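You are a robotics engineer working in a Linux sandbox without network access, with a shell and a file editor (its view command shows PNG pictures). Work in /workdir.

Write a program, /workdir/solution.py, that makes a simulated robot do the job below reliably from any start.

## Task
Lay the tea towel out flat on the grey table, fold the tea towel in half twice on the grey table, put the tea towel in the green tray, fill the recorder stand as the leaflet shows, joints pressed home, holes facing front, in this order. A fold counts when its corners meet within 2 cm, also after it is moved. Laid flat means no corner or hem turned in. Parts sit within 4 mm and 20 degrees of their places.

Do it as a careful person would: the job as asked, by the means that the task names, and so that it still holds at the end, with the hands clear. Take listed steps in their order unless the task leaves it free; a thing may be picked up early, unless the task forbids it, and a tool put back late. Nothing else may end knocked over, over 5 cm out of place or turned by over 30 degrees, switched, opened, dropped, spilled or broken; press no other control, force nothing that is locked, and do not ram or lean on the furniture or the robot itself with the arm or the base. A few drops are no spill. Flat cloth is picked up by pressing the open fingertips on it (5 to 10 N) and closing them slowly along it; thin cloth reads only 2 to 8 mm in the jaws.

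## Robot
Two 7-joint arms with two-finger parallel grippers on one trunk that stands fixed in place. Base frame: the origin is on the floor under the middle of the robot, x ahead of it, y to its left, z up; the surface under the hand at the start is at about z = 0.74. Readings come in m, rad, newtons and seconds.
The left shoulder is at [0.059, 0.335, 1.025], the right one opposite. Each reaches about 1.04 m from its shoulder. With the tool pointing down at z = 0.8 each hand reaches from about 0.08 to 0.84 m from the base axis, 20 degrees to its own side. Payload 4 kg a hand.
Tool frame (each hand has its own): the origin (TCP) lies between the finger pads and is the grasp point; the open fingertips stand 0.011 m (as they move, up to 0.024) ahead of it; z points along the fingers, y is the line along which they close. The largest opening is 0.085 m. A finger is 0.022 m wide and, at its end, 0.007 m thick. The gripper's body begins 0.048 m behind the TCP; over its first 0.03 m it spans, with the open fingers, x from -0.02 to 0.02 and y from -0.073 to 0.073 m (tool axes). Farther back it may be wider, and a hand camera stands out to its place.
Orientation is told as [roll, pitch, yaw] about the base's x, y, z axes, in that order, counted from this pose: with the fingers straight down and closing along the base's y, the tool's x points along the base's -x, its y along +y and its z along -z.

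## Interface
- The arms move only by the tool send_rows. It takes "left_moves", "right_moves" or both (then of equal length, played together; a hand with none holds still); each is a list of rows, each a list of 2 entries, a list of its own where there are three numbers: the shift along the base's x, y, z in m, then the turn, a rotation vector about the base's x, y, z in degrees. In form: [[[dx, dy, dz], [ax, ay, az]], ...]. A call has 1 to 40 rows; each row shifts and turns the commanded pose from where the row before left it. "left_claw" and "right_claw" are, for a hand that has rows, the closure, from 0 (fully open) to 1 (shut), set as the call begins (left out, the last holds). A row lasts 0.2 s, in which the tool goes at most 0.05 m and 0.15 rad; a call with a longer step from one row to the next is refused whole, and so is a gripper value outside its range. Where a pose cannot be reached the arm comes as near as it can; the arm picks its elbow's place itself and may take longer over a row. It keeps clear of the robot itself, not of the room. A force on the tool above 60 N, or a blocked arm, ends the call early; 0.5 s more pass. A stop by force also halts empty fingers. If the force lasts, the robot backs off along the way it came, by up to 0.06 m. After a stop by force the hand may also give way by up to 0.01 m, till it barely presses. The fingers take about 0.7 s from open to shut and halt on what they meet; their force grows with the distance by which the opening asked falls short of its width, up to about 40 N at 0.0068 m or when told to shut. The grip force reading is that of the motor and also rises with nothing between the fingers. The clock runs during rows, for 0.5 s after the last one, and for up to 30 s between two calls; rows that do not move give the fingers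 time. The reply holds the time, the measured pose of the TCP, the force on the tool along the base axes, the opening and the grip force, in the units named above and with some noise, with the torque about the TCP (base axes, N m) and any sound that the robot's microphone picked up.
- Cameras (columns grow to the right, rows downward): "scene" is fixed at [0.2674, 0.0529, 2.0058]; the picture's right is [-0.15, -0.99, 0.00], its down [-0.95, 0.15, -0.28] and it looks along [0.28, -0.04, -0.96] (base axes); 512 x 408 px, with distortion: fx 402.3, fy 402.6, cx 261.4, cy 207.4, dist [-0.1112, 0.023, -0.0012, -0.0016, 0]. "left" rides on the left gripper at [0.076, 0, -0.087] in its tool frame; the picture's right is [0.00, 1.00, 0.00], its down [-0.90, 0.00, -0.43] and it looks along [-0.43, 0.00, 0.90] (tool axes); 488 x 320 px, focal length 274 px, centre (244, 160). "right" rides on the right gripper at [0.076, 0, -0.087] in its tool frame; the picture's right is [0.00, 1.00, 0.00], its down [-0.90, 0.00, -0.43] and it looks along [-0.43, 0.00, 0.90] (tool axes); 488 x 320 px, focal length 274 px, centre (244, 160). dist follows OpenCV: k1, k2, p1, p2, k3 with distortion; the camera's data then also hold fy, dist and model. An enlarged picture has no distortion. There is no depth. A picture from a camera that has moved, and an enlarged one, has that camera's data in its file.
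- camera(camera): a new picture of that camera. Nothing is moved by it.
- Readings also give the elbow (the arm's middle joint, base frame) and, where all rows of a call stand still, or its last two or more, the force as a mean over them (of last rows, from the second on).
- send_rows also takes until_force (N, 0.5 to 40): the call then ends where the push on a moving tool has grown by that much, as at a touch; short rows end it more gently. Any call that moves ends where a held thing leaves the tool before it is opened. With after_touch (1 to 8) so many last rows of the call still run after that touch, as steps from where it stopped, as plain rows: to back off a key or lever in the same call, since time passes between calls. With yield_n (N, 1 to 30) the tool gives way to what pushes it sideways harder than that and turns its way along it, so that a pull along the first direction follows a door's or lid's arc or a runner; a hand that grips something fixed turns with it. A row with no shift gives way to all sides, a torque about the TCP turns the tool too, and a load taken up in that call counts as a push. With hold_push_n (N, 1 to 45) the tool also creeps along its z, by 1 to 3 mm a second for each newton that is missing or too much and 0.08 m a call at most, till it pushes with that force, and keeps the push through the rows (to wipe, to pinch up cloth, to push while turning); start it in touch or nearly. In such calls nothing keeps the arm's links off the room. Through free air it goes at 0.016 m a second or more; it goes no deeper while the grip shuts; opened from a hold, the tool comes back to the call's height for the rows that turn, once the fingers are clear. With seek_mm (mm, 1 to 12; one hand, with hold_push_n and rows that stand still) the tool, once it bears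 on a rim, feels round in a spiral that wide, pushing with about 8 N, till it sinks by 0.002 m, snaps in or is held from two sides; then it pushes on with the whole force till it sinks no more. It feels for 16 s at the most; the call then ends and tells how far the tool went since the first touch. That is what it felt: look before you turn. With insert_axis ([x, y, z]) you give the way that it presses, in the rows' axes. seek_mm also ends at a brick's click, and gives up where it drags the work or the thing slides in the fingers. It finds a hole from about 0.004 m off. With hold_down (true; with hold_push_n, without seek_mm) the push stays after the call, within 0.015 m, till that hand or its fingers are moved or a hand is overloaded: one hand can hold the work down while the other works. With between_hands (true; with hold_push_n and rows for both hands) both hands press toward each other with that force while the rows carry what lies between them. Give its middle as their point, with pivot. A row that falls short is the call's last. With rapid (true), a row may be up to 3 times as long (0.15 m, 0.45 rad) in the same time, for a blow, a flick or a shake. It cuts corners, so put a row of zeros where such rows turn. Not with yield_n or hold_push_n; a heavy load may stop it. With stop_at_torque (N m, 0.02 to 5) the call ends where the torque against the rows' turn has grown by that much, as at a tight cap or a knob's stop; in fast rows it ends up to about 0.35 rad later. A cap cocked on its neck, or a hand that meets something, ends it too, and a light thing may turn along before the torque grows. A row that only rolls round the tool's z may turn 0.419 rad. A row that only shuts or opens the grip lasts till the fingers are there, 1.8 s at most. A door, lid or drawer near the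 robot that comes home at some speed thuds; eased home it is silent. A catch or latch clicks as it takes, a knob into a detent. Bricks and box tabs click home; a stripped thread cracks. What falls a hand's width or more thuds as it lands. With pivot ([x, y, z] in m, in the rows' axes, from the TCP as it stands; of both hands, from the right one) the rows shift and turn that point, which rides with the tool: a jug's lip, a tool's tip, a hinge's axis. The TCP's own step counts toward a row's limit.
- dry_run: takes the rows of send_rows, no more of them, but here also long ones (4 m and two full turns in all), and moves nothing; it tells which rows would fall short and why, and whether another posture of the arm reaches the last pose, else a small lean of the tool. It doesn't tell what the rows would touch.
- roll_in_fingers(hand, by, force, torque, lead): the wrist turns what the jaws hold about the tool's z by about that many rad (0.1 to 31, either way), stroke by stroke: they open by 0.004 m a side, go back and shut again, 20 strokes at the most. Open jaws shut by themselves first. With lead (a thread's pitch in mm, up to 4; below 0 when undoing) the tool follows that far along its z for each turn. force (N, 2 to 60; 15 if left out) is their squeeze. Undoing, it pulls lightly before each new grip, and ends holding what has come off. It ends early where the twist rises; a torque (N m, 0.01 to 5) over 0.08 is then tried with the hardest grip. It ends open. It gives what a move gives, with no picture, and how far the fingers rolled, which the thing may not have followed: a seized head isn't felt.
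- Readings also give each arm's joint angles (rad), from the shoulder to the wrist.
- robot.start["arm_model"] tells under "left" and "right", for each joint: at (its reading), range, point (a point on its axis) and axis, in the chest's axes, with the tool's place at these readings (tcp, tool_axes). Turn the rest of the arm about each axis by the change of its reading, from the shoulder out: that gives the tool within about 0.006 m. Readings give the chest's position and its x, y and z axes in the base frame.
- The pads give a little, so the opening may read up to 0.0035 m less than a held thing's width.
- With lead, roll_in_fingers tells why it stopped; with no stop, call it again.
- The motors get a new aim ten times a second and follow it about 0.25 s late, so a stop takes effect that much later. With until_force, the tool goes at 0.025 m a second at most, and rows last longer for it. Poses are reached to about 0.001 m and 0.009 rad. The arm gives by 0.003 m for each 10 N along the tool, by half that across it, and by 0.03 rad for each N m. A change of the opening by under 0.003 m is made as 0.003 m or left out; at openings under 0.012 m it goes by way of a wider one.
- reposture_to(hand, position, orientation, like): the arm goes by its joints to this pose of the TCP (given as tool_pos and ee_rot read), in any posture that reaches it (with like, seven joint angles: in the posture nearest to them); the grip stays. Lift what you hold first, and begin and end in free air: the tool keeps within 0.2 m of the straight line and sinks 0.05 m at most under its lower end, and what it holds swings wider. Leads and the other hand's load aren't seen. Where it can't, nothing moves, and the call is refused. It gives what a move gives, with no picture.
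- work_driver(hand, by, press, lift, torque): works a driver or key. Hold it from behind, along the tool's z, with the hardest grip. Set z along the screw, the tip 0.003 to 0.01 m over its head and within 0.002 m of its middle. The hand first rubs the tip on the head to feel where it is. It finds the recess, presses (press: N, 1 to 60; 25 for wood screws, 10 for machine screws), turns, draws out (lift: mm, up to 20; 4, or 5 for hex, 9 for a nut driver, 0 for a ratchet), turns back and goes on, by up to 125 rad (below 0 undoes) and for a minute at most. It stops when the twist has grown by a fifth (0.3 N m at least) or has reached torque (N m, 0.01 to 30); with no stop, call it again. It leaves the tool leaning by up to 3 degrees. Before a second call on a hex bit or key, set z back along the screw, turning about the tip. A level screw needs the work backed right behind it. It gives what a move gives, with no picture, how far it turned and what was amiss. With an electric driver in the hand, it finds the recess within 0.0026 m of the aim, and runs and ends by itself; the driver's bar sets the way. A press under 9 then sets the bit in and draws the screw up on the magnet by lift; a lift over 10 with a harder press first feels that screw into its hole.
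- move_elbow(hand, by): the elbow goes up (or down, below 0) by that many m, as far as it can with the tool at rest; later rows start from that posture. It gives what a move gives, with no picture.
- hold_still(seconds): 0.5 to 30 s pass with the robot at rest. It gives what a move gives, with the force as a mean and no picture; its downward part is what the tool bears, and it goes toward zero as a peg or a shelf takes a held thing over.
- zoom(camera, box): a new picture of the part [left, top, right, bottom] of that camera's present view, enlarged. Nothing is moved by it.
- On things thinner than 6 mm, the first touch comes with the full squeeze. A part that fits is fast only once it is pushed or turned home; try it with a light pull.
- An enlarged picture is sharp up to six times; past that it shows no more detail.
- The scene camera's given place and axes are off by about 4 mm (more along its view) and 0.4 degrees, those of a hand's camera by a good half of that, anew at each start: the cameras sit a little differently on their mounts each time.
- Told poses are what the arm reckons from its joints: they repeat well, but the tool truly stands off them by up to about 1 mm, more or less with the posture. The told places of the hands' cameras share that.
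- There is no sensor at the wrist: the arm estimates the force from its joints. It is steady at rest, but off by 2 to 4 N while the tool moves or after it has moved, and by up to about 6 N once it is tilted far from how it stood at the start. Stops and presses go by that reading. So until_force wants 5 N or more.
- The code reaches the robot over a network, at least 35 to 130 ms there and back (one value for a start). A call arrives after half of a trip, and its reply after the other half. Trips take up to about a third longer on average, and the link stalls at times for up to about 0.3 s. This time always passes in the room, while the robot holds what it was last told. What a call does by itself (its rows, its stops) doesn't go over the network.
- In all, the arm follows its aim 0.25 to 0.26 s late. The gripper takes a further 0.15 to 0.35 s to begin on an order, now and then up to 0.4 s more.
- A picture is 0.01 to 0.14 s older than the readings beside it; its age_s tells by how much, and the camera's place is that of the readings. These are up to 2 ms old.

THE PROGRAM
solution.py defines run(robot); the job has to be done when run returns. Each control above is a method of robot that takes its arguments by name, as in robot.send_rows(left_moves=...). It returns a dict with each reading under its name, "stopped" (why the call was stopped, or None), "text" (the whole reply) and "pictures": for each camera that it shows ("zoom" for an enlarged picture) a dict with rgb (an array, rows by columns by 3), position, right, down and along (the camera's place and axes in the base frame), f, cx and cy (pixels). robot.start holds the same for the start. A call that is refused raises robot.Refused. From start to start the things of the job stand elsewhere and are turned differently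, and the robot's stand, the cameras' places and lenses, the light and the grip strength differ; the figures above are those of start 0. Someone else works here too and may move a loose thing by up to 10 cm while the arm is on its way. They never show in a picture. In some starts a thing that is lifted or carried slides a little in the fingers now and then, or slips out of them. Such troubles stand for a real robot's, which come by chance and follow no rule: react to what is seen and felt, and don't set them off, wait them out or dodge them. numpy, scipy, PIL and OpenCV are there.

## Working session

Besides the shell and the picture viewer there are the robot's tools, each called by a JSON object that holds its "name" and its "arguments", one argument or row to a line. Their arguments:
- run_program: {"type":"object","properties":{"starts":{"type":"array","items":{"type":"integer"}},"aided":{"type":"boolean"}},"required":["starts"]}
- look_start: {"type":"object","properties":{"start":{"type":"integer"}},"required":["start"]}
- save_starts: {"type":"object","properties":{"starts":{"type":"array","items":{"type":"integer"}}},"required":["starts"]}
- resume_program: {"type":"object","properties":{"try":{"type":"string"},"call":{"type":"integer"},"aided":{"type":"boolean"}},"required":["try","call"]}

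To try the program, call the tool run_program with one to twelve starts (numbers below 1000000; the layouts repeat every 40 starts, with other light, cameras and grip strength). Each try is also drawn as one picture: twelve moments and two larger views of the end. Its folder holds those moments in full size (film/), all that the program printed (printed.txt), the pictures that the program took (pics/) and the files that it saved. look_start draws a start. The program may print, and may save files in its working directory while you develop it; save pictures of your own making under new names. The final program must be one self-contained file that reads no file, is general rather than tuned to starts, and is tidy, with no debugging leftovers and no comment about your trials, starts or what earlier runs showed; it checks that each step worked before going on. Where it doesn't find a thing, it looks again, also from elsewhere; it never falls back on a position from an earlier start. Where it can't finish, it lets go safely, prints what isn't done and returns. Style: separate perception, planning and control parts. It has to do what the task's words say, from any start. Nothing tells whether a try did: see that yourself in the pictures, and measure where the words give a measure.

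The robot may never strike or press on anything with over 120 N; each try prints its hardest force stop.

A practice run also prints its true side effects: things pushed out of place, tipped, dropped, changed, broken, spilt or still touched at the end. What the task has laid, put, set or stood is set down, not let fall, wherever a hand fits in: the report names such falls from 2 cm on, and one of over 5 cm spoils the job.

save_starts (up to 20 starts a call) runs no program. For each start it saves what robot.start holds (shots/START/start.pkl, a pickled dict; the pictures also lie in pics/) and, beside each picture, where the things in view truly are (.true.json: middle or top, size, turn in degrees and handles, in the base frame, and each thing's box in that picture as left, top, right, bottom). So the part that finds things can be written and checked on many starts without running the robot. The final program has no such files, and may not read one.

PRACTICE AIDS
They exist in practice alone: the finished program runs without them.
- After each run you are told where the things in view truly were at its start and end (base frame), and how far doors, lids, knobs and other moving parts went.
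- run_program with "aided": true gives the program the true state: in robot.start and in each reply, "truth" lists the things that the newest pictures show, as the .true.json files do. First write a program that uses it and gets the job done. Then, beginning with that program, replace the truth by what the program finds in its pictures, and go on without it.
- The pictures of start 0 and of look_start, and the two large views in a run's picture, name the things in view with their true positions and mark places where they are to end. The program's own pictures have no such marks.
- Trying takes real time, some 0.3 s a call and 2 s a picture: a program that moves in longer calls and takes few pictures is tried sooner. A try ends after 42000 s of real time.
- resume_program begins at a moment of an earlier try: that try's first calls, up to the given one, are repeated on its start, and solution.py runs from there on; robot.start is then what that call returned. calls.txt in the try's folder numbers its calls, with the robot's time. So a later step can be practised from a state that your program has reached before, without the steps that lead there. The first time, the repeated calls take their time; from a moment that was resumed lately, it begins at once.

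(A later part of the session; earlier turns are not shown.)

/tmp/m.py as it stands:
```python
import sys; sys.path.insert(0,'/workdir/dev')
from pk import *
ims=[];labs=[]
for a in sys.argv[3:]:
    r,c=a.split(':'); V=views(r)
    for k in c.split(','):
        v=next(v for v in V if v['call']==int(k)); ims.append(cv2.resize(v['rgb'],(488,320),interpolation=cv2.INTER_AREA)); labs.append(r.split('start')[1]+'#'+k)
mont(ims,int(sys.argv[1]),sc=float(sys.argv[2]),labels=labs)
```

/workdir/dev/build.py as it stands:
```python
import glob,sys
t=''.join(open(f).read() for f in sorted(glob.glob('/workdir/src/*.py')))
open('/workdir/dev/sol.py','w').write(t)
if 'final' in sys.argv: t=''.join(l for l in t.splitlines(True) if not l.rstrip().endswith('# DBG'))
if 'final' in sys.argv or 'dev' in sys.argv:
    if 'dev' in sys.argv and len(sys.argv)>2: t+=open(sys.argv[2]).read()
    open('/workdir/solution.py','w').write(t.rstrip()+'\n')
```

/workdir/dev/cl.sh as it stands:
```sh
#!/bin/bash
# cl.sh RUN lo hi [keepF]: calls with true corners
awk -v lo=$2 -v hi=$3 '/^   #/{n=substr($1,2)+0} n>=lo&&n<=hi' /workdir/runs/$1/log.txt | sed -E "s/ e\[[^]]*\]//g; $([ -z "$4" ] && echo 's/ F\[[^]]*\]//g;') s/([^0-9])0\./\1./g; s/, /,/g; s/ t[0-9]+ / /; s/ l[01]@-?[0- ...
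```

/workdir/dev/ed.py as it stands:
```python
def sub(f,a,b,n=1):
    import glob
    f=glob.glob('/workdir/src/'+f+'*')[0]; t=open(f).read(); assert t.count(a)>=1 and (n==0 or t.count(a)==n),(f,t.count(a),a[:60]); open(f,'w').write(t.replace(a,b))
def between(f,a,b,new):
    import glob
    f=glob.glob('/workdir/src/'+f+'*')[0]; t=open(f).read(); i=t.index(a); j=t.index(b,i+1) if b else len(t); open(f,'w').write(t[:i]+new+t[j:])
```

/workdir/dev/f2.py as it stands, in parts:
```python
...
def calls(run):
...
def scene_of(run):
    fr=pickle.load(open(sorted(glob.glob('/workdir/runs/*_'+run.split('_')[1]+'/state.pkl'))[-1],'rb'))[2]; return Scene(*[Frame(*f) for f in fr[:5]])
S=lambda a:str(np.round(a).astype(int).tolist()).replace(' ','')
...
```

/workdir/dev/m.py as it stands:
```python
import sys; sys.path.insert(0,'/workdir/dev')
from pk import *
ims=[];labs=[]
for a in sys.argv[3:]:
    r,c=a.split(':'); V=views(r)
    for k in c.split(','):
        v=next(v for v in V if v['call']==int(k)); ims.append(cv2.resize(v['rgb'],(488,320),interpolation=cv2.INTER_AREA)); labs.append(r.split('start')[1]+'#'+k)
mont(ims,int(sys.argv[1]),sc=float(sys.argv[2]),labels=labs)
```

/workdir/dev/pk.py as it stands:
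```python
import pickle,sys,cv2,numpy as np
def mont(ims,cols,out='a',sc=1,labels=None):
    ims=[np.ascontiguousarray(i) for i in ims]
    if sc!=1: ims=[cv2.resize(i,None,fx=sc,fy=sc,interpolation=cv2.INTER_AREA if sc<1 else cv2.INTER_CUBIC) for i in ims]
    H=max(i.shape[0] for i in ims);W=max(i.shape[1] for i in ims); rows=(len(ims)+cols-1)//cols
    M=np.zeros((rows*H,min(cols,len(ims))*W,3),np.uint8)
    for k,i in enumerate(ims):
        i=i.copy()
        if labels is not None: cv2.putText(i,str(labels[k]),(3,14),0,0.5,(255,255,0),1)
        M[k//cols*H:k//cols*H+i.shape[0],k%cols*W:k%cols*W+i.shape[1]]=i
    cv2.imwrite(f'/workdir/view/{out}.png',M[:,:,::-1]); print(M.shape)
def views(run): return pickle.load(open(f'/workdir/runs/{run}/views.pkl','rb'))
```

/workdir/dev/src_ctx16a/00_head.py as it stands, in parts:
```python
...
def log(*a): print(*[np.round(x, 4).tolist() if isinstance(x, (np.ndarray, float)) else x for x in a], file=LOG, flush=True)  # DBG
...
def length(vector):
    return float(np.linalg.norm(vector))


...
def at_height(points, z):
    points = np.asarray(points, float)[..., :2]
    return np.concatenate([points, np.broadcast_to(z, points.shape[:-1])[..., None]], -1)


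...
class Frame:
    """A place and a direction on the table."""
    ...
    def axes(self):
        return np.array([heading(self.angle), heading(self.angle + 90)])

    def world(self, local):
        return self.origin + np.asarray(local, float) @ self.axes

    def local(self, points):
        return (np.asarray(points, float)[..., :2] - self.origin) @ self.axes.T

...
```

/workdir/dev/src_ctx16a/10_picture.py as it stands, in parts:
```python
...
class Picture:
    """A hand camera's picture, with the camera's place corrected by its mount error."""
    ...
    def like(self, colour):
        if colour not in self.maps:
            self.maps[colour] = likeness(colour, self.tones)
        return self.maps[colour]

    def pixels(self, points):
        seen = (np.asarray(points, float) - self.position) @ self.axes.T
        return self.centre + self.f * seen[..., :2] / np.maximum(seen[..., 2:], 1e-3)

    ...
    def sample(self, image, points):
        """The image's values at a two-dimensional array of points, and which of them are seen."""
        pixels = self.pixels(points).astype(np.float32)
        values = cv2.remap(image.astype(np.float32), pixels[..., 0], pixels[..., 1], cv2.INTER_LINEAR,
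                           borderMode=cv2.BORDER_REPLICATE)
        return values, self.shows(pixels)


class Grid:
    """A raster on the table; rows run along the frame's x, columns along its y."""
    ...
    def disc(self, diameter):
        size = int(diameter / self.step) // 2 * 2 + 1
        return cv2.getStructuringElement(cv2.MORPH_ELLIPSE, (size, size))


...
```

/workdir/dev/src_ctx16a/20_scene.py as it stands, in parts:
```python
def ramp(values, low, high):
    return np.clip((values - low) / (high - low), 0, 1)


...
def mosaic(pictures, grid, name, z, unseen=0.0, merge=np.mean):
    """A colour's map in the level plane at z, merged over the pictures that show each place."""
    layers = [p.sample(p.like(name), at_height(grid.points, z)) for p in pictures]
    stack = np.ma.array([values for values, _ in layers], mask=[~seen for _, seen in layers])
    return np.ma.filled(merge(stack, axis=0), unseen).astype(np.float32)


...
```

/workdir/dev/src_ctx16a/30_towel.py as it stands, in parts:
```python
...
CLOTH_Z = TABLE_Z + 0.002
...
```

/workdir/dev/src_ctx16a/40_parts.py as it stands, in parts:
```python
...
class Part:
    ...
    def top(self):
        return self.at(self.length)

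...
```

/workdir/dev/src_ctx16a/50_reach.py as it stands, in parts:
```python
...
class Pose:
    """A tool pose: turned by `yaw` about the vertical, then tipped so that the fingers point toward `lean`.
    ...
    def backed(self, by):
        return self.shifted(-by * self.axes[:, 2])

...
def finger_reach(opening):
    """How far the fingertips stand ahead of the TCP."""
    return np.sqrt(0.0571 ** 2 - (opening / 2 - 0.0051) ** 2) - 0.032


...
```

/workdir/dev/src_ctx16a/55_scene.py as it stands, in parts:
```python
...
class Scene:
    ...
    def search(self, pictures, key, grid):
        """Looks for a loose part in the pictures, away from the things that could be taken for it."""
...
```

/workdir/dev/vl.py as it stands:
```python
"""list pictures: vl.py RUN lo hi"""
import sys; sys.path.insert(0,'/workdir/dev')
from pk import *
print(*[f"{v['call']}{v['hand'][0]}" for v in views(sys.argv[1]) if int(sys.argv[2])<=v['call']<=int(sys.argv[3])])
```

```bash
cd /workdir/dev; cat > f6.py <<'E'
"""pinch statistics: force reading before the press, sinking, final gap"""
import re,glob,sys,numpy as np
R=[];B={'l':[],'r':[]}
for d in sorted(sum((glob.glob(f'/workdir/runs/{p}*') for p in sys.argv[1:]),[])):
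    L=[l.strip() for l in open(d+'/log.txt') if l.strip().startswith('#')]
    P=lambda s:{h:(eval(p),int(ln),eval(f),float(g)) for h,p,ln,f,g in re.findall(r' ([lr])<(\[.*?\]) y-?\d+ l(\d+)@-?\d+> F(\[.*?\]) g(-?[.\d]+)',s)}
    for i,l in enumerate(L[:-7]):
        a=P(l)
        if re.search(r'\] 8\s*$',l) and all(abs(v[3]-.052)<.002 for v in a.values()):
            for h in a:
                b,e=P(L[i-1]),P(L[i+6])
                if h in b and h in e: R.append((e[h][3],d.split('start')[1],l.split()[0],h,b[h][2][2],round(1000*(b[h][0][2]-a[h][0][2]),1),a[h][1])); B[h].append(b[h][2][2])
print(len(R),'pinches; failed:',[r for r in R if r[0]<.001])
for h in B: print(h,np.percentile(B[h],[0,10,50,90,100]))
print('weakest presses',sorted(R,key=lambda r:-r[4])[:8])
print(np.histogram([r[0] for r in R],[-1,.001,.003,.005,.008,.1])[0])
E
python f6.py 093 094 095
```

```text
156 pinches; failed: [(0.0, '120', '#243', 'l', -0.6, 4.8, 0), (0.0, '140', '#414', 'r', -0.8, 2.0, 0), (0.0, '150', '#74', 'r', 0.9, 2.7, 4)]
l [-2.4  -1.31  0.3   2.52  5.5 ]
r [-1.2  -0.7   1.    2.35  6.9 ]
weakest presses [(0.0019, '40', '#179', 'r', 6.9, 0.1, 2), (0.002, '93', '#65', 'l', 5.5, 0.1, 20), (0.002, '137', '#65', 'l', 4.9, 2.3, 20), (0.0065, '137', '#398', 'l', 4.9, 1.1, 20), (0.0025, '137', '#325', 'l', 4.4, 2.3, 0), (0.0024, '52', '#55', 'r', 4.2, 0.0, 2), (0.0027, '85', '#178', 'r', 4.1, 0.2, 12), (0.0025, '137', '#219', 'l', 4.0, 0.7, 20)]
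[  3 121  29   2   1]
```

```bash
cd /workdir; python dev/vl.py 095_start154 225 250; python dev/vl.py 094_start110 240 260; python dev/vl.py 095_start125 284 292; python dev/vl.py 095_start150 400 420;  python dev/vl.py 094_start114 199 206; python dev/vl.py 095_start122 344 350; dev/cl.sh 095_start154 232 241 | cut -c1-210
```

```text
225l 233r 238s 245l 248l
243r 248s 255l 257l 260l
289l 291l
405l 407l 410l 418l
203l 205l
348l 350l
 #232 r<[.3674,.0654,.7737] y93> g.002  C [[340,180,23],[347,184,28],[345,187,33],[348,179,21],.773]
 #234 l<[.7777,.2028,1.0047] y258 l37@-64> g.0053 r<[.7769,.0921,.99] y92 l41@2> g.002  C [[775,191,265],[775,200,268],[777,203,270],[776,194,261],1.01]
 #235 l<[.8068,.2043,1.0047] y257 l37@-62> g.0053 r<[.8045,.0939,.9891] y93 l46@2> g.002  C [[804,192,265],[804,202,268],[806,205,270],[805,196,261],1.01]
 #236 l<[.8067,.2043,1.0049] y257 l37@-62> g.0053 r<[.8044,.0938,.9896] y93 l46@2> g.002  C [[804,192,265],[804,202,268],[806,205,270],[805,196,261],1.01]
 #239 l<[.6133,.1951,.7862] y182 l33@-88> g.0053 r<[.6273,.0862,.7865] y92 l4@1> g.002  C [[603,192,41],[608,196,47],[610,196,51],[609,193,40],.795]
 #240 l<[.6132,.2022,.7814] y182 l33@-87> g.0252 r<[.6194,.085,.7861] y92 l4@1> g.0252  C [[601,205,30],[605,208,35],[607,209,37],[607,206,27],.793]
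 #241 l<[.6112,.2455,.8489] y182 l33@-87> g.0252 r<[.6135,.0848,.8655] y92 l4@-0> g.0252  C [[600,212,5],[602,216,12],[601,211,13],[605,212,6],.793]
```

```bash
cd /workdir; python dev/m.py 4 .9 095_start154:225,233,238,245 094_start110:248,257 095_start125:289 095_start150:405,418 094_start114:203 095_start122:348
```

```text
(864, 1756, 3)
```

View /workdir/view/a.png

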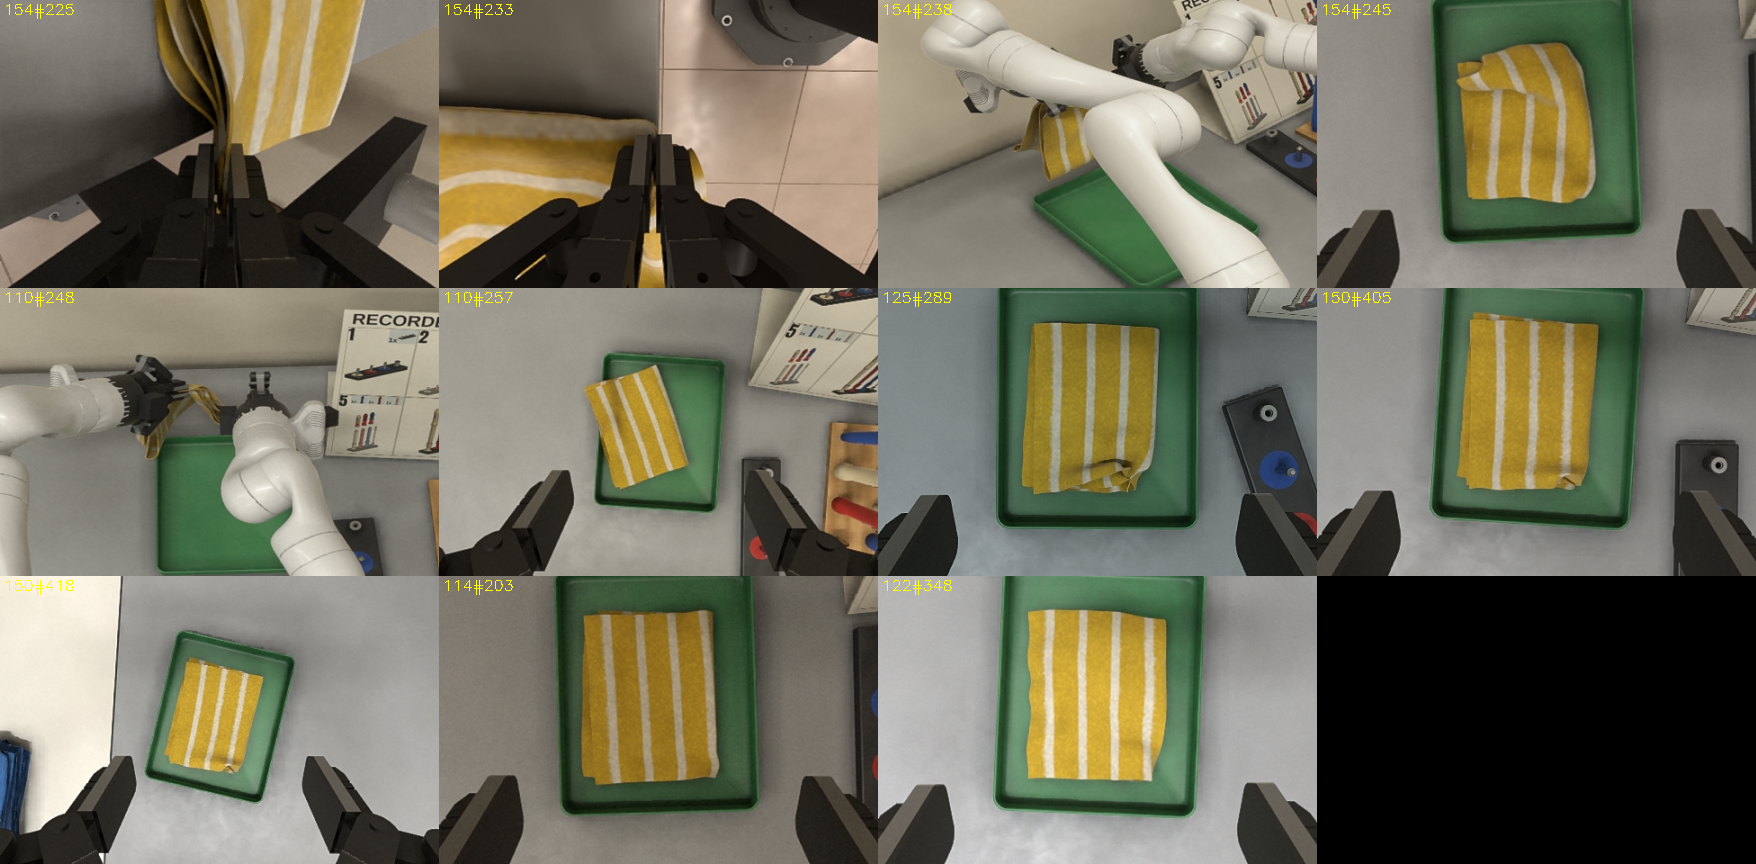

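```bash
cd /workdir; sed -n 1,100p src/10_picture.py
```

```text
# ============================================================================
# Perception
# ============================================================================

PICTURE_SIZE = np.array([488, 320])
FOCAL = 274.0


class Picture:
    """A hand camera's picture, with the camera's place corrected by its mount error."""

    def __init__(self, data, mount=np.zeros(6), grey=None):
        self.data = data
        self.rgb = np.asarray(data['rgb'])
        told = np.array([data['right'], data['down'], data['along']], float)
        self.position = np.array(data['position'], float) + mount[:3] @ told
        self.axes = Rotation.from_rotvec(mount[3:]).as_matrix() @ told
        self.f = float(data['f'])
        self.centre = np.array([data['cx'], data['cy']], float) - 0.5
        self.tones = tones(self.rgb, grey) if grey is not None else None
        self.maps = {}

    def like(self, colour):
        if colour not in self.maps:
            self.maps[colour] = likeness(colour, self.tones)
        return self.maps[colour]

    def pixels(self, points):
        seen = (np.asarray(points, float) - self.position) @ self.axes.T
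        return self.centre + self.f * seen[..., :2] / np.maximum(seen[..., 2:], 1e-3)

    def rays(self, pixels):
        return unit(at_height((np.asarray(pixels, float) - self.centre) / self.f, 1.0) @ self.axes)

    def on_plane(self, pixels, z):
        rays = self.rays(pixels)
        return self.position + rays * ((z - self.position[2]) / rays[..., 2:])

    def shows(self, pixels):
        """Which pixels lie in the picture and clear of the open fingers."""
        inside = ((pixels >= 1) & (pixels <= np.array(self.rgb.shape[1::-1]) - 2)).all(-1)
        side, down = np.moveaxis((pixels - self.centre) / self.f, -1, 0)
        return inside & ~((np.abs(side) > 0.32) & (down > 0.11))

    def sample(self, image, points):
        """The image's values at a two-dimensional array of points, and which of them are seen."""
        pixels = self.pixels(points).astype(np.float32)
        values = cv2.remap(image.astype(np.float32), pixels[..., 0], pixels[..., 1], cv2.INTER_LINEAR,
                           borderMode=cv2.BORDER_REPLICATE)
        return values, self.shows(pixels)


class Grid:
    """A raster on the table; rows run along the frame's x, columns along its y."""

    def __init__(self, frame, size, step):
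        self.frame, self.step = frame, step
        self.shape = np.round(np.asarray(size) / step).astype(int)
        self.points = self.world(np.stack(np.indices(self.shape), -1))

    def world(self, cells):
        return self.frame.world((np.asarray(cells) - (self.shape - 1) / 2) * self.step)

    def cells(self, points):
        return self.frame.local(points) / self.step + (self.shape - 1) / 2

    def read(self, image, points):
        cells = np.moveaxis(self.cells(points), -1, 0)
        return ndimage.map_coordinates(np.asarray(image, np.float32), cells, order=1)

    def disc(self, diameter):
        size = int(diameter / self.step) // 2 * 2 + 1
        return cv2.getStructuringElement(cv2.MORPH_ELLIPSE, (size, size))


def log_colour(rgb):
    return np.log(cv2.GaussianBlur(rgb.astype(np.float32), (0, 0), 0.6) + 6)


def table_grey(pictures):
    """The commonest dull colour on the table top before the robot: this camera's rendering of its grey."""
    places = at_height(Grid(Frame(np.array([0.58, 0.0]), 0), (0.28, 0.9), 0.006).points, TABLE_Z)
    colours = np.concatenate([values[seen] for values, seen in (p.sample(log_colour(p.rgb), places) for p in pictures)])
    colours = colours[(np.ptp(colours, axis=1) < 0.4) & (colours[:, 1] > 3.8)]
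    stretch = lambda c: np.stack([(c[:, 0] - c[:, 1]) * 4, (c[:, 2] - c[:, 1]) * 4, c[:, 1]], 1)
    everything = stretch(colours)
    counts = [(np.abs(everything - seed).max(1) < 0.12).sum() for seed in everything[::100]]
    return np.median(colours[np.abs(everything - everything[::100][np.argmax(counts)]).max(1) < 0.12], 0)


def tones(rgb, grey):
    """Redness, blueness and brightness as logarithms, all zero on the grey table."""
    red, green, blue = np.moveaxis(log_colour(rgb) - grey, -1, 0)
    return np.stack([red - green, blue - green, green], -1).astype(np.float32)


def mount_error(pictures):
    """The shift and turn of a hand camera that make its views of the same details agree."""
    sift, found = cv2.SIFT_create(1500, contrastThreshold=0.02), []
    for picture in pictures:
```

```bash
cd /workdir; sed -n 1,45p src/20_scene.py; cd dev; cat > f7.py <<'E'
from f2 import *
from pk import *
ims=[];labs=[]
for run in sorted(sum((glob.glob(f'/workdir/runs/{p}*') for p in sys.argv[1:]),[])):
    run=run.split('/')[-1]; K=calls(run); V=views(run); T=scene_of(run).table
    k=next((i for i,c in enumerate(K) if c['hs']=='lr' and length(c['P']['l'].lean)>38 and c['P']['l'].yaw>330),None)
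    if k is None: continue
    v=next(v for v in V if v['call']==K[k]['n']+1); P=Picture(v,v['mount'],v['grey']); tip=K[k]['P']['l'].backed(-finger_reach(0)).p; F=Frame(tip[:2],T.angle)
    X,Y=np.meshgrid(np.arange(.05,-.05,-.0006),np.arange(.04,-.06,-.0006),indexing='ij'); row=[]
    for z in (CLOTH_Z,tip[2]):
        px=P.pixels(at_height(F.world(np.stack([X,Y],-1)),z)).astype(np.float32); im=cv2.remap(v['rgb'],px[...,0],px[...,1],cv2.INTER_CUBIC); m=cv2.remap(P.like('yellow').astype(np.float32),px[...,0],px[...,1],cv2.INTER_LINEAR)>.5
        cv2.drawContours(im,cv2.findContours(m.astype(np.uint8),cv2.RETR_LIST,cv2.CHAIN_APPROX_NONE)[0],-1,(0,255,0),1)
        C=K[k+3]['C']/1000; low=K[k]['C'][:,2]<np.median(K[k]['C'][:,2])
        for c in C[low if z==CLOTH_Z else ~low]: x,y=F.local(c); cv2.circle(im,(int((.04-y)/.0006),int((.05-x)/.0006)),2,(255,0,0),-1)
        row.append(im)
    ims.append(np.hstack(row)); labs.append(run[9:])
mont(ims,5,sc=1,labels=labs)
E
python f7.py 094 095
```

```text
def ramp(values, low, high):
    return np.clip((values - low) / (high - low), 0, 1)


def likeness(name, tone):
    """How much each pixel, from 0 to 1, has the named colour."""
    r, b, light = np.moveaxis(tone, -1, 0)
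    tint = np.hypot(r, b)
    return {
        'yellow': lambda: ramp(-b - r, 0.15, 0.45) * ramp(r, -0.05, 0.05),
        'green': lambda: ramp(-r, 0.08, 0.3) * ramp(-b, 0.0, 0.1),
        'red': lambda: ramp(r, 0.25, 0.7) * ramp(r + 1.3 * b, -0.05, 0.2),
        'blue': lambda: ramp(b - r, 0.05, 0.5) * ramp(b, 0.05, 0.15),
        'orange': lambda: np.maximum(ramp(r, 0.3, 0.42), ramp(r + 0.6 * b, 0.1, 0.18)) * ramp(-b - 0.33 * r, 0.0, 0.05),
        'cream': lambda: ramp(0.35 * np.maximum(light - 0.1, 0) - b, 0.1, 0.16) * ramp(b, -0.39, -0.28)
        * ramp(r, 0.25, 0.17) * ramp(r, -0.05, -0.01) * ramp(light - 2 * b, -0.35, -0.05),
        'wood': lambda: ramp(r, 0.1, 0.2) * ramp(r, 0.42, 0.35) * ramp(-b, 0.15, 0.25) * ramp(-b - r, 0.35, 0.25),
        'black': lambda: ramp(light, -0.3, -0.55) * ramp(tint, 0.2, 0.1),
        'table': lambda: ramp(np.abs(light + 0.07), 0.4, 0.25) * ramp(tint, 0.1, 0.05),
        'bright': lambda: ramp(light - 1.5 * b, 0.1, 0.25) * ramp(tint, 0.3, 0.2),
    }[name]()


def mosaic(pictures, grid, name, z, unseen=0.0, merge=np.mean):
    """A colour's map in the level plane at z, merged over the pictures that show each place."""
    layers = [p.sample(p.like(name), at_height(grid.points, z)) for p in pictures]
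    stack = np.ma.array([values for values, _ in layers], mask=[~seen for _, seen in layers])
    return np.ma.filled(merge(stack, axis=0), unseen).astype(np.float32)


def scores(grid, maps, pattern, reach, angle):
    """How well a pattern, turned by angle, fits the maps at each cell.

    pattern(x, y) gives one array of weights for each map.
    """
    patch = Grid(Frame(np.zeros(2), grid.frame.angle), [2 * reach // grid.step // 2 * 2 * grid.step + grid.step] * 2,
                 grid.step)
    weights = pattern(*np.moveaxis(Frame(np.zeros(2), angle).local(patch.points), -1, 0))
    return sum(cv2.filter2D(m, -1, w.astype(np.float32), borderType=cv2.BORDER_CONSTANT)
               for m, w in zip(maps, weights))


def best_fit(grid, maps, pattern, reach, angles):
    """The frame in which a pattern fits the maps best, and its score."""
    best = (-np.inf, None)
(668, 1670, 3)
```

View /workdir/view/a.png

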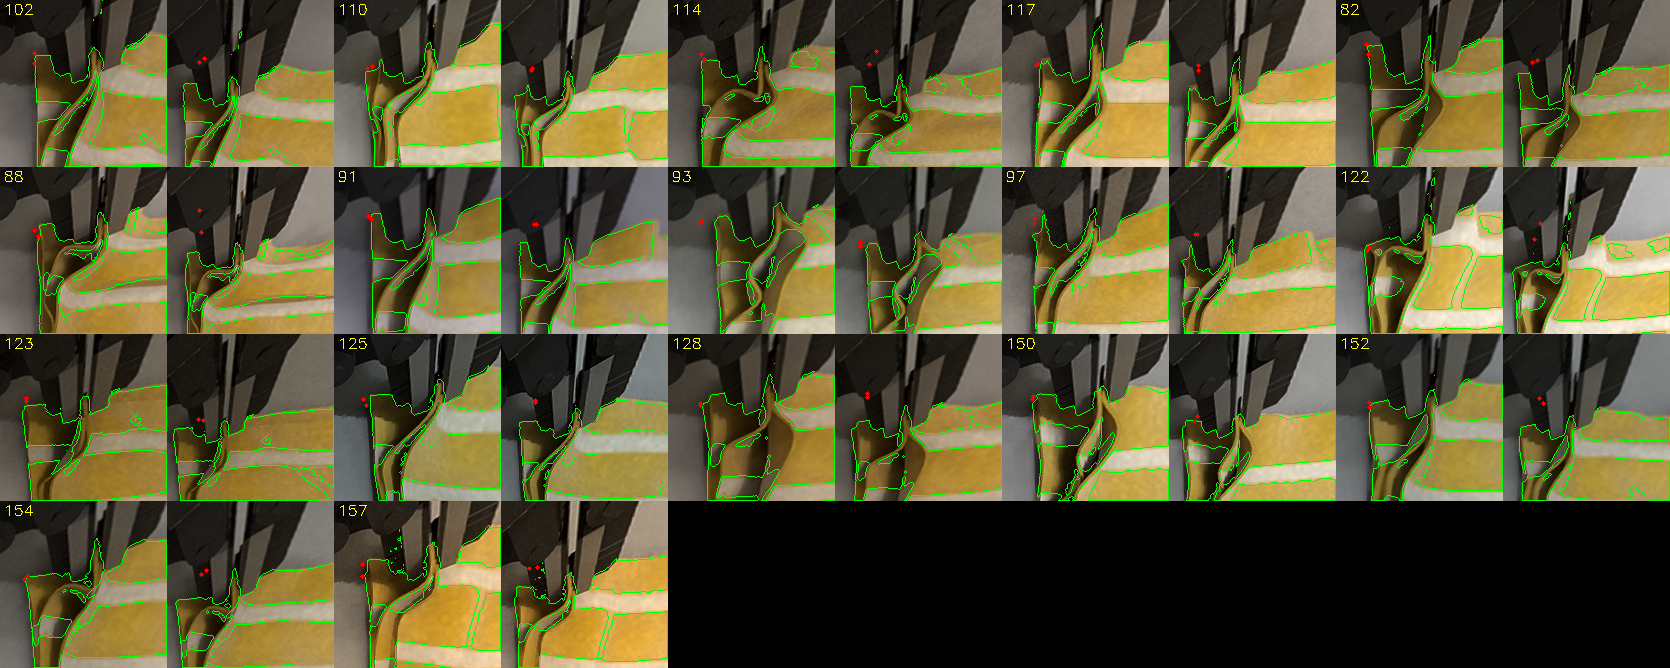

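```bash
cd /workdir/dev; cat > f8.py <<'E'
"""half scoop: corners (bottom first) relative to the lower fingertip"""
from f2 import *
for run in sorted(sum((glob.glob(f'/workdir/runs/{p}*') for p in sys.argv[1:]),[])):
    run=run.split('/')[-1]; K=calls(run); T=scene_of(run).table; loc=lambda d:np.r_[T.axes@d[:2],d[2:]]
    k=next((i for i,c in enumerate(K) if c['hs']=='l' and length(c['P']['l'].lean)>40 and c['G']['l']>.055 and c['P']['l'].p[2]<.775),None)
    if k is None: continue
    g=next(i for i in range(k,len(K)) if K[i]['hs']=='lr')-1
    def tip(c): o=c['G']['l']; P=c['P']['l']; return (P.p+P.axes@[0,-o/2,finger_reach(o)])*1000-[0,0,740]
    near=np.argsort(K[k]['C'][:,0]); order=sorted(near[:2],key=lambda i:K[k]['C'][i,2]); far=near[2:]
    f=lambda c:' '.join(S(loc(c['C'][i]-tip(c))) for i in order)
    print(run[9:],'in',f(K[k]),'| up',f(K[k+1]),'| shut',f(K[g]),'| far moved',S(loc((K[g]['C']-K[k]['C'])[far].mean(0))[:2]),S(loc((K[g+1]['C']-K[g]['C'])[far].mean(0))[:2]), 'lean %d'%length(K[g]['P']['l'].lean))
E
python f8.py 094 095
```

```text
102 in [-8,10,17] [-1,10,23] | up [3,4,25] [6,5,24] | shut [-11,12,13] [-8,12,15] | far moved [0,0] [-1,1] lean 45
110 in [-4,13,16] [0,13,31] | up [3,3,24] [6,1,26] | shut [-4,13,14] [4,12,15] | far moved [0,0] [-6,0] lean 45
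114 in [-2,9,17] [-1,12,25] | up [0,2,20] [3,1,25] | shut [-8,10,11] [-5,12,14] | far moved [0,0] [-2,1] lean 45
117 in [-4,14,20] [-3,13,27] | up [2,10,21] [4,10,21] | shut [-7,13,15] [-6,13,16] | far moved [0,0] [1,0] lean 44
82 in [-4,10,12] [-1,12,22] | up [2,0,24] [6,1,28] | shut [-5,11,12] [-1,13,15] | far moved [0,0] [-3,1] lean 45
88 in [1,4,7] [2,10,20] | up [-16,8,8] [-11,9,12] | shut [-18,8,9] [-11,9,11] | far moved [0,0] [-6,0] lean 45
91 in [-5,11,14] [-2,12,21] | up [-2,-3,23] [2,-4,27] | shut [-12,9,10] [-10,10,13] | far moved [0,0] [-2,0] lean 45
93 in [-2,16,25] [2,15,32] | up [13,8,20] [15,7,19] | shut [2,15,17] [5,13,17] | far moved [0,0] [-2,1] lean 45
97 in [1,13,22] [2,12,33] | up [2,9,18] [6,7,20] | shut [-1,13,14] [0,13,15] | far moved [0,0] [-2,1] lean 45
122 in [-6,8,16] [-3,7,30] | up [1,-2,23] [4,-2,25] | shut [-13,10,11] [-8,11,13] | far moved [0,0] [-6,1] lean 45
123 in [0,12,28] [7,11,30] | up [13,3,17] [17,5,11] | shut [13,12,13] [15,9,10] | far moved [0,0] [-4,2] lean 45
125 in [-7,10,22] [-3,9,27] | up [3,-2,23] [8,-3,26] | shut [-6,12,13] [3,12,14] | far moved [0,0] [-5,1] lean 45
128 in [-4,10,12] [-3,11,17] | up [4,0,23] [3,-3,28] | shut [-7,11,12] [-7,11,13] | far moved [0,0] [-6,0] lean 45
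150 in [-1,15,22] [8,16,40] | up [13,1,18] [18,5,20] | shut [5,10,12] [10,12,15] | far moved [0,0] [-2,1] lean 45
152 in [-4,12,20] [-1,10,32] | up [-3,-3,18] [1,-3,19] | shut [-10,9,11] [-3,7,10] | far moved [0,0] [-4,1] lean 45
154 in [2,10,21] [1,11,26] | up [0,4,18] [1,2,24] | shut [-4,10,11] [-5,11,14] | far moved [0,0] [-3,2] lean 45
157 in [-7,8,9] [-2,13,24] | up [5,-4,24] [11,1,25] | shut [-1,12,12] [5,14,16] | far moved [0,0] [-4,1] lean 45
```

```bash
cd /workdir/dev; cat > f9.py <<'E'
from f2 import *
from pk import *
R=[];ims=[];labs=[]
for run in sorted(sum((glob.glob(f'/workdir/runs/{p}*') for p in sys.argv[1:]),[])):
    run=run.split('/')[-1]; K=calls(run); V=views(run); T=scene_of(run).table
    k=next((i for i,c in enumerate(K) if c['hs']=='lr' and length(c['P']['l'].lean)>38 and c['P']['l'].yaw>330),None)
    if k is None: continue
    tip=K[k]['P']['l'].backed(-finger_reach(0)).p; F=Frame(tip[:2],T.angle); C=K[k+3]['C']/1000; low=K[k]['C'][:,2]<np.median(K[k]['C'][:,2]); top=F.local(C[~low]).mean(0); bot=F.local(C[low]).mean(0)
    v=next(v for v in V if v['call']==K[k]['n']+1); P=Picture(v,v['mount'],v['grey'])
    g=Grid(Frame(F.world([0,.022]),F.angle),(.1,.04),.001); m=cv2.morphologyEx((mosaic([P],g,'yellow',CLOTH_Z)>.5).astype(np.uint8),cv2.MORPH_OPEN,g.disc(.003)); pts=F.local(g.points[m>0]); est=pts[np.argmax(pts@[1,1.5])]
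    v=max((v for v in V if v['call']<K[k]['n']),key=lambda v:v['call']); P=Picture(v,v['mount'],v['grey']); t0=K[k-1]['P']['l'].backed(-finger_reach(0)).p; G=Frame(t0[:2],T.angle); xs=[]
    for y in (-.016,-.024,-.034,-.05):
        g=Grid(Frame(G.world([0,y]),G.angle),(.1,.008),.001); m=cv2.morphologyEx((mosaic([P],g,'yellow',t0[2])>.5).astype(np.uint8),cv2.MORPH_OPEN,g.disc(.003)); xs.append(G.local(g.points[m>0])[:,0].min())
    print(run[9:],'top',S(1000*top),'bot',S(1000*bot),'err',S(1000*(est-bot)),'hem',S(1000*np.array(xs))); R.append([top[0],*xs,*(est-bot),top[1]])
R=1000*np.array(R); print(R.mean(0).round(1),R.std(0).round(1))
for j in range(1,5): p=np.polyfit(R[:,j],R[:,0],1); print(p.round(2),(np.polyval(p,R[:,j])-R[:,0]).std().round(1))
E
python f9.py 094 095
```

```text
102 top [14,19] bot [15,20] err [1,0] hem [-5,-4,-5,-5]
110 top [9,22] bot [10,19] err [-3,3] hem [-4,-4,2,-7]
114 top [15,17] bot [16,19] err [-3,1] hem [-6,-4,0,-5]
117 top [9,22] bot [11,19] err [0,-1] hem [-5,-5,-5,-6]
82 top [13,21] bot [20,21] err [1,0] hem [-4,-6,-2,-6]
88 top [17,20] bot [10,18] err [4,-2] hem [0,0,-6,-7]
91 top [15,19] bot [19,19] err [2,-1] hem [-7,-6,-1,18]
93 top [4,25] bot [17,20] err [0,-8] hem [5,2,4,5]
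97 top [10,23] bot [18,20] err [-8,1] hem [0,0,4,0]
122 top [11,19] bot [1,20] err [0,3] hem [-10,-11,-10,-1]
123 top [-2,20] bot [11,24] err [-6,2] hem [-4,-7,-8,-1]
125 top [9,20] bot [9,22] err [4,-3] hem [-3,-3,-4,-4]
128 top [13,20] bot [8,21] err [0,-1] hem [-7,-14,-10,-7]
150 top [-1,24] bot [12,21] err [1,-2] hem [3,2,8,0]
152 top [10,17] bot [8,20] err [0,0] hem [-5,-6,-9,-13]
154 top [7,18] bot [4,24] err [0,0] hem [-4,-4,2,-2]
157 top [10,21] bot [8,23] err [5,-2] hem [-9,-10,-8,-6]
[ 9.6 -3.8 -4.3 -2.5 -2.5 -0.2 -0.6 20.4] [5.2 3.9 4.3 5.3 6.5 3.4 2.5 2.1]
[-0.59  7.38] 4.6
[-0.31  8.29] 5.0
[-0.32  8.83] 4.9
[-0.05  9.51] 5.2
```

```bash
cd /workdir/dev; cat > f10.py <<'E'
from f2 import *
from pk import *
R=[];ims=[];labs=[]
for run in sorted(sum((glob.glob(f'/workdir/runs/{p}*') for p in sys.argv[1:]),[])):
    run=run.split('/')[-1]; K=calls(run); V=views(run); T=scene_of(run).table
    k=next((i for i,c in enumerate(K) if c['hs']=='lr' and length(c['P']['l'].lean)>38 and c['P']['l'].yaw>330),None)
    if k is None: continue
    tip=K[k]['P']['l'].backed(-finger_reach(0)).p; F=Frame(tip[:2],T.angle); C=K[k+3]['C']/1000; low=K[k]['C'][:,2]<np.median(K[k]['C'][:,2]); top=F.local(C[~low]).mean(0)
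    v=next(v for v in V if v['call']==K[k]['n']+2); P=Picture(v,v['mount'],v['grey'])
    Z,X=np.meshgrid(np.arange(.03,-.025,-.0004),np.arange(-.04,.04,.0004),indexing='ij'); px=P.pixels(at_height(F.world(np.stack([X,0*X],-1)),tip[2]+Z)).astype(np.float32); im=cv2.remap(v['rgb'],px[...,0],px[...,1],cv2.INTER_CUBIC)
    m=cv2.remap(P.like('yellow').astype(np.float32),px[...,0],px[...,1],cv2.INTER_LINEAR)>.5; xs=[X[0][m[np.argmin(abs(Z[:,0]-z))]].max(initial=-.04) for z in (0,-.003,-.006,-.009)]
    cv2.circle(im,(int((top[0]+.04)/.0004),75),2,(255,0,0),-1); ims.append(im); labs.append(run[9:]); R.append([top[0],*xs])
R=1000*np.array(R); print(R.round().astype(int).tolist())
for j in range(1,5): p=np.polyfit(R[:,j],R[:,0],1); print(p.round(2),(np.polyval(p,R[:,j])-R[:,0]).std().round(1))
mont(ims,6,sc=1,labels=labs)
E
python f10.py 094 095
```

```text
[[14, 18, 19, 20, 22], [9, 19, 23, 27, 30], [15, 16, 18, 19, 20], [9, 10, 13, 15, 17], [13, 16, 18, 21, 23], [17, 30, 31, 31, 32], [15, 16, 17, 18, 19], [4, 9, 11, 13, 14], [10, 14, 16, 18, 19], [11, -12, 22, 26, 27], [-2, 4, 5, 6, 8], [9, 19, 21, 24, 26], [13, 18, 20, 23, 25], [-1, 2, 3, 5, 6], [10, 13, 15, 17, 19], [7, 7, 9, 12, 14], [10, 13, 15, 19, 22]]
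[0.31 5.69] 4.4
[ 0.64 -0.77] 2.9
[ 0.62 -1.8 ] 3.1
[ 0.6  -2.52] 3.3
(414, 1200, 3)
```

View /workdir/view/a.png

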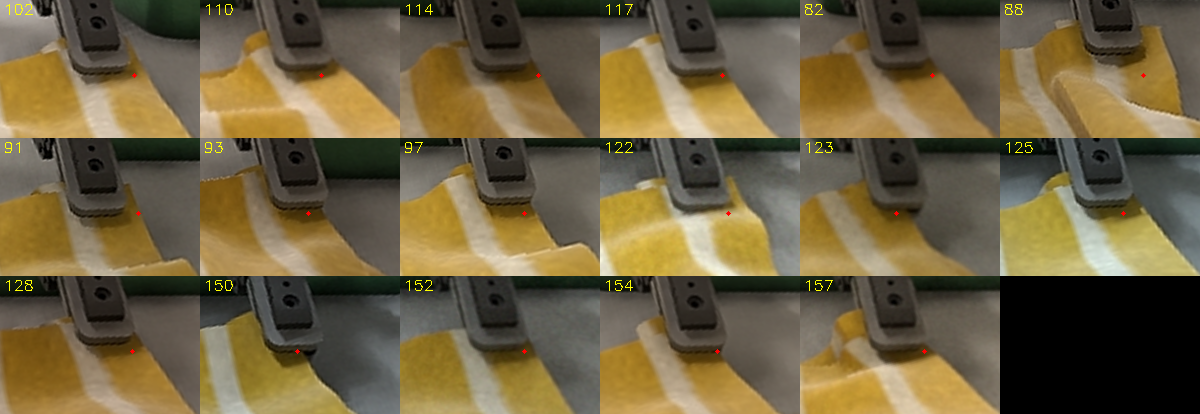

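```bash
cd /workdir/dev; python - <<'E'
from ed import *
sub('20',"ramp(-b - r, 0.15, 0.45) * ramp(r, -0.05, 0.05)","ramp(-b - r, 0.15, 0.45) * ramp(r - 0.15 * b, -0.02, 0.06)")
E
python build.py; cat > f11.py <<'E'
from f2 import *
from pk import *
for run in sorted(sum((glob.glob(f'/workdir/runs/{p}*') for p in sys.argv[1:]),[])):
    run=run.split('/')[-1]; o=[]
    for v in views(run):
        p,y,ln,g=v['poses']['left']
        if v['hand']=='left' and length(ln)>40 and g<.012 and y<200 and p[2]<.8:
            P=Picture(v,v['mount'],v['grey']); H=Pose(p,y,ln); r=[]
            for z0,z1 in ((.012,.022),(.022,.03)):
                Y,Z=np.meshgrid(np.linspace(-.018,-.011,8),np.linspace(z0,z1,8)); r.append(int(100*P.sample(P.like('yellow'),H.world(np.stack([0*Y,Y,Z],-1)))[0].mean()))
            o.append('g%.1f%s'%(1000*g,r))
    if o: print(run[9:],*o,end=' | ')
E
python f11.py 094 095
```

```text
102 g2.8[0, 0] g4.0[0, 0] | 110 g2.9[0, 0] g4.4[0, 0] | 114 g2.8[1, 0] g3.9[0, 0] | 117 g2.8[0, 0] g4.4[0, 0] | 82 g2.9[0, 0] g4.0[0, 0] | 88 g2.3[0, 0] g3.5[0, 1] | 91 g2.9[0, 0] g4.0[0, 0] | 93 g2.8[0, 0] g4.4[0, 0] | 97 g2.8[0, 0] g3.9[0, 0] | 122 g2.7[0, 0] g4.1[2, 4] | 123 g2.1[0, 0] g3.9[0, 0] | 125 g2.5[1, 0] g4.0[0, 0] | 128 g2.4[0, 0] g4.0[0, 0] | 150 g2.8[0, 0] g4.3[0, 0] | 152 g2.7[0, 0] g4.0[0, 0] | 154 g2.8[0, 0] g5.3[0, 0] | 157 g2.6[2, 5] g4.0[3, 2] | 
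```

```bash
cd /workdir/dev; cat > f12.py <<'E'
import re,glob,sys
for d in sorted(sum((glob.glob(f'/workdir/runs/{p}*') for p in sys.argv[1:]),[])):
    L=[l.strip() for l in open(d+'/log.txt') if l.startswith(('HEM','TRUE'))]; o=[]
    for i,l in enumerate(L):
        if l in ('HEM -> -1 left','HEM -> -1 right'):
            d01=lambda x:eval(x[x.index('['):])[2]
            h=next(x for x in L[i::-1] if x.startswith('HEM -1')); a=next(x for x in L[i::-1] if x.startswith('TRUE')); b=next(x for x in L[i:] if x.startswith('TRUE'))
            o.append(l[10]+' %d>%d s%s o%s'%(d01(a),d01(b),re.findall(r', 0?(\.\d)\)',h),h[h.index('off')+4:]))
    if o: print(d.split('start')[1],'; '.join(o).replace("'",'').replace(', ',','))
E
python f12.py 094 095; cd ..; python dev/sv.py 8 094_start88:75:215 095_start152:85:180 095_start122:95:135
```

```text
112 l 253>290 s[.9,.8] o[2,1]
117 l 257>291 s[.9,.8] o[2,3]
88 l 206>210 s[.9,.9] o[2,89]; l 212>285 s[.9,.6] o[1,9]
93 l 188>294 s[.8,.8] o[4,0]
97 l 159>293 s[.8,.8] o[4,2]
120 l 232>236 s[.9,.7] o[1,18]; r 236>235 s[.9,.7] o[2,19]
122 l 209>244 s[.9,.7] o[2,14]; r 244>291 s[.9,.8] o[2,14]
128 l 263>270 s[.9,.5] o[2,19]; l 244>258 s[.9,.8] o[2,4]
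133 l 258>292 s[.9,.8] o[1,1]
137 l 151>159 s[.7,.8] o[1,1]; r 159>163 s[.8,.8] o[1,0]
140 l 153>157 s[.8,.9] o[3,29]; r 157>156 s[.8,.9] o[1,28]
152 l 222>294 s[.9,.8] o[1,1]
154 l 251>253 s[.9,.7] o[1,12]; r 253>292 s[.9,.8] o[1,12]
157 l 165>287 s[.9,.8] o[2,2]
(900, 1912, 3)
```

View /workdir/view/a.png

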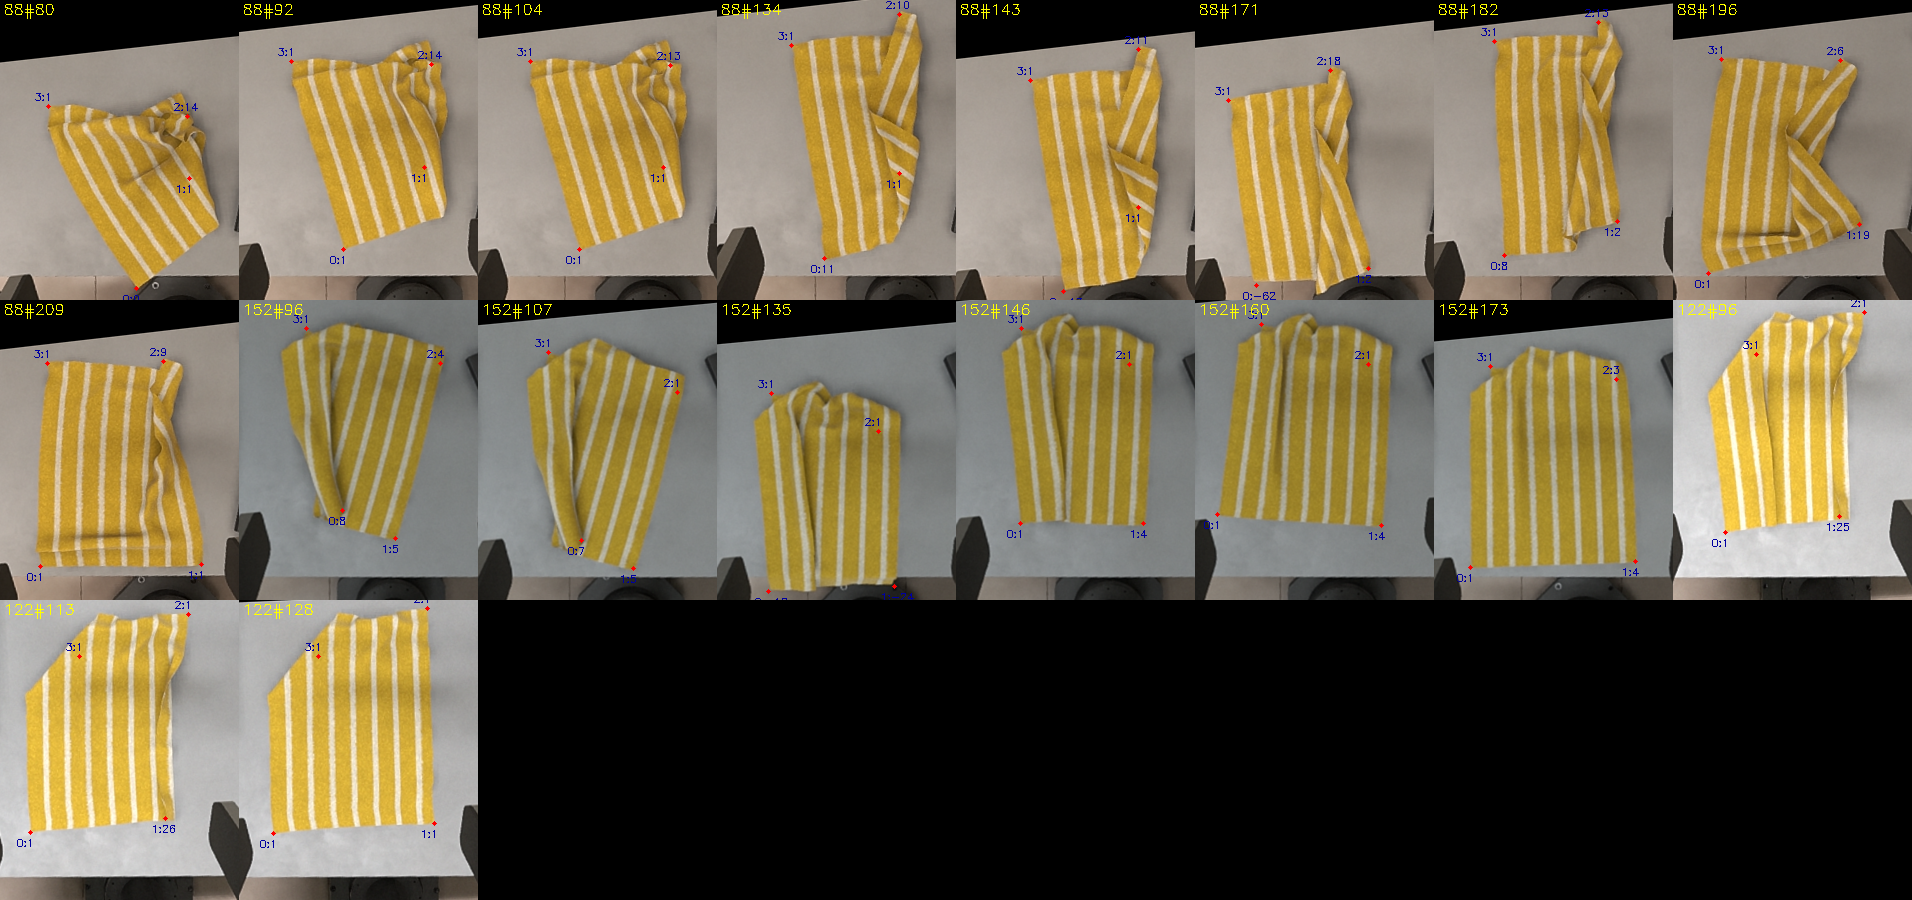

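```bash
cd /workdir; dev/cl.sh 095_start120 244 248 F | sed -E 's/ r<[^>]*> F\[[^]]*\] g[.0-9]*//' | cut -c1-100;  dev/cl.sh 095_start150 74 80 F | sed -E 's/ l<[^>]*> F\[[^]]*\] g[.0-9]*//' | cut -c1-150; grep -B3 -A0 "^   #7[01] " runs/095_start150/log.txt | grep HEM
```

```text
 #244 l<[.4662,.2672,.7637] y221> F[-1.7,2.2,11.8] g.0403 8  C [[441,295,1],[419,79,2],[770,119,41],
 #245 l<[.4689,.264,.7648] y221> F[-2.3,3.0,11.5] g.0307 8  C [[447,287,1],[427,85,2],[770,119,41],[
 #246 l<[.4732,.2599,.7654] y221> F[-.8,3.7,10.0] g.0211 8  C [[454,279,1],[436,91,2],[771,119,40],[
 #247 l<[.4758,.2555,.7656] y221> F[-.3,3.4,7.2] g.0068 8  C [[462,269,1],[444,98,2],[772,119,40],[8
 #248 l<[.4795,.2513,.7652] y221> F[.0,3.4,7.4] g.0 8  C [[469,261,1],[445,100,2],[772,119,39],[801,
 #74 r<[.6913,.0245,.7624] y210 l4@29> F[-1.9,-2.0,7.4] g.0528 8  C [[442,181,27],[530,214,1],[715,-15,1],[735,278,1],.792]
 #75 r<[.6908,.0284,.7645] y210 l4@27> F[-.2,-2.6,8.6] g.0405 8  C [[442,181,27],[530,214,1],[710,-6,1],[728,271,1],.792]
 #76 r<[.6888,.032,.7654] y210 l4@25> F[.5,-3.1,9.3] g.0308 8  C [[442,181,27],[530,214,1],[704,-1,1],[722,264,1],.792]
 #77 r<[.6854,.0369,.766] y210 l4@25> F[.4,-2.2,9.7] g.0209 8  C [[442,181,27],[530,214,1],[698,7,1],[715,256,1],.792]
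 #78 r<[.6824,.042,.7663] y210 l5@28> F[-.5,-1.9,7.4] g.0076 8  C [[442,181,27],[530,214,1],[688,16,1],[705,247,1],.792]
 #79 r<[.6806,.0452,.7663] y210 l5@24> F[.9,-2.6,7.6] g.0076 8  C [[442,181,27],[530,214,1],[686,19,1],[700,243,1],.792]
 #80 r<[.6739,.0444,.8072] y210 l4@25> F[-.3,1.1,.8] g.0 the held thing left the tool; the commanded pose  C [[442,181,27],[530,214,1],[707,-5,1],[690
HEM -1 right -1.4 x 0.14 -67 [(225, 0.3), (25, 0.6)] off [0, 7]
HEM 1 True 3.7 x 0.28 -1 [(226, 0.9), (120, 0.8)] off [0, 0]
```

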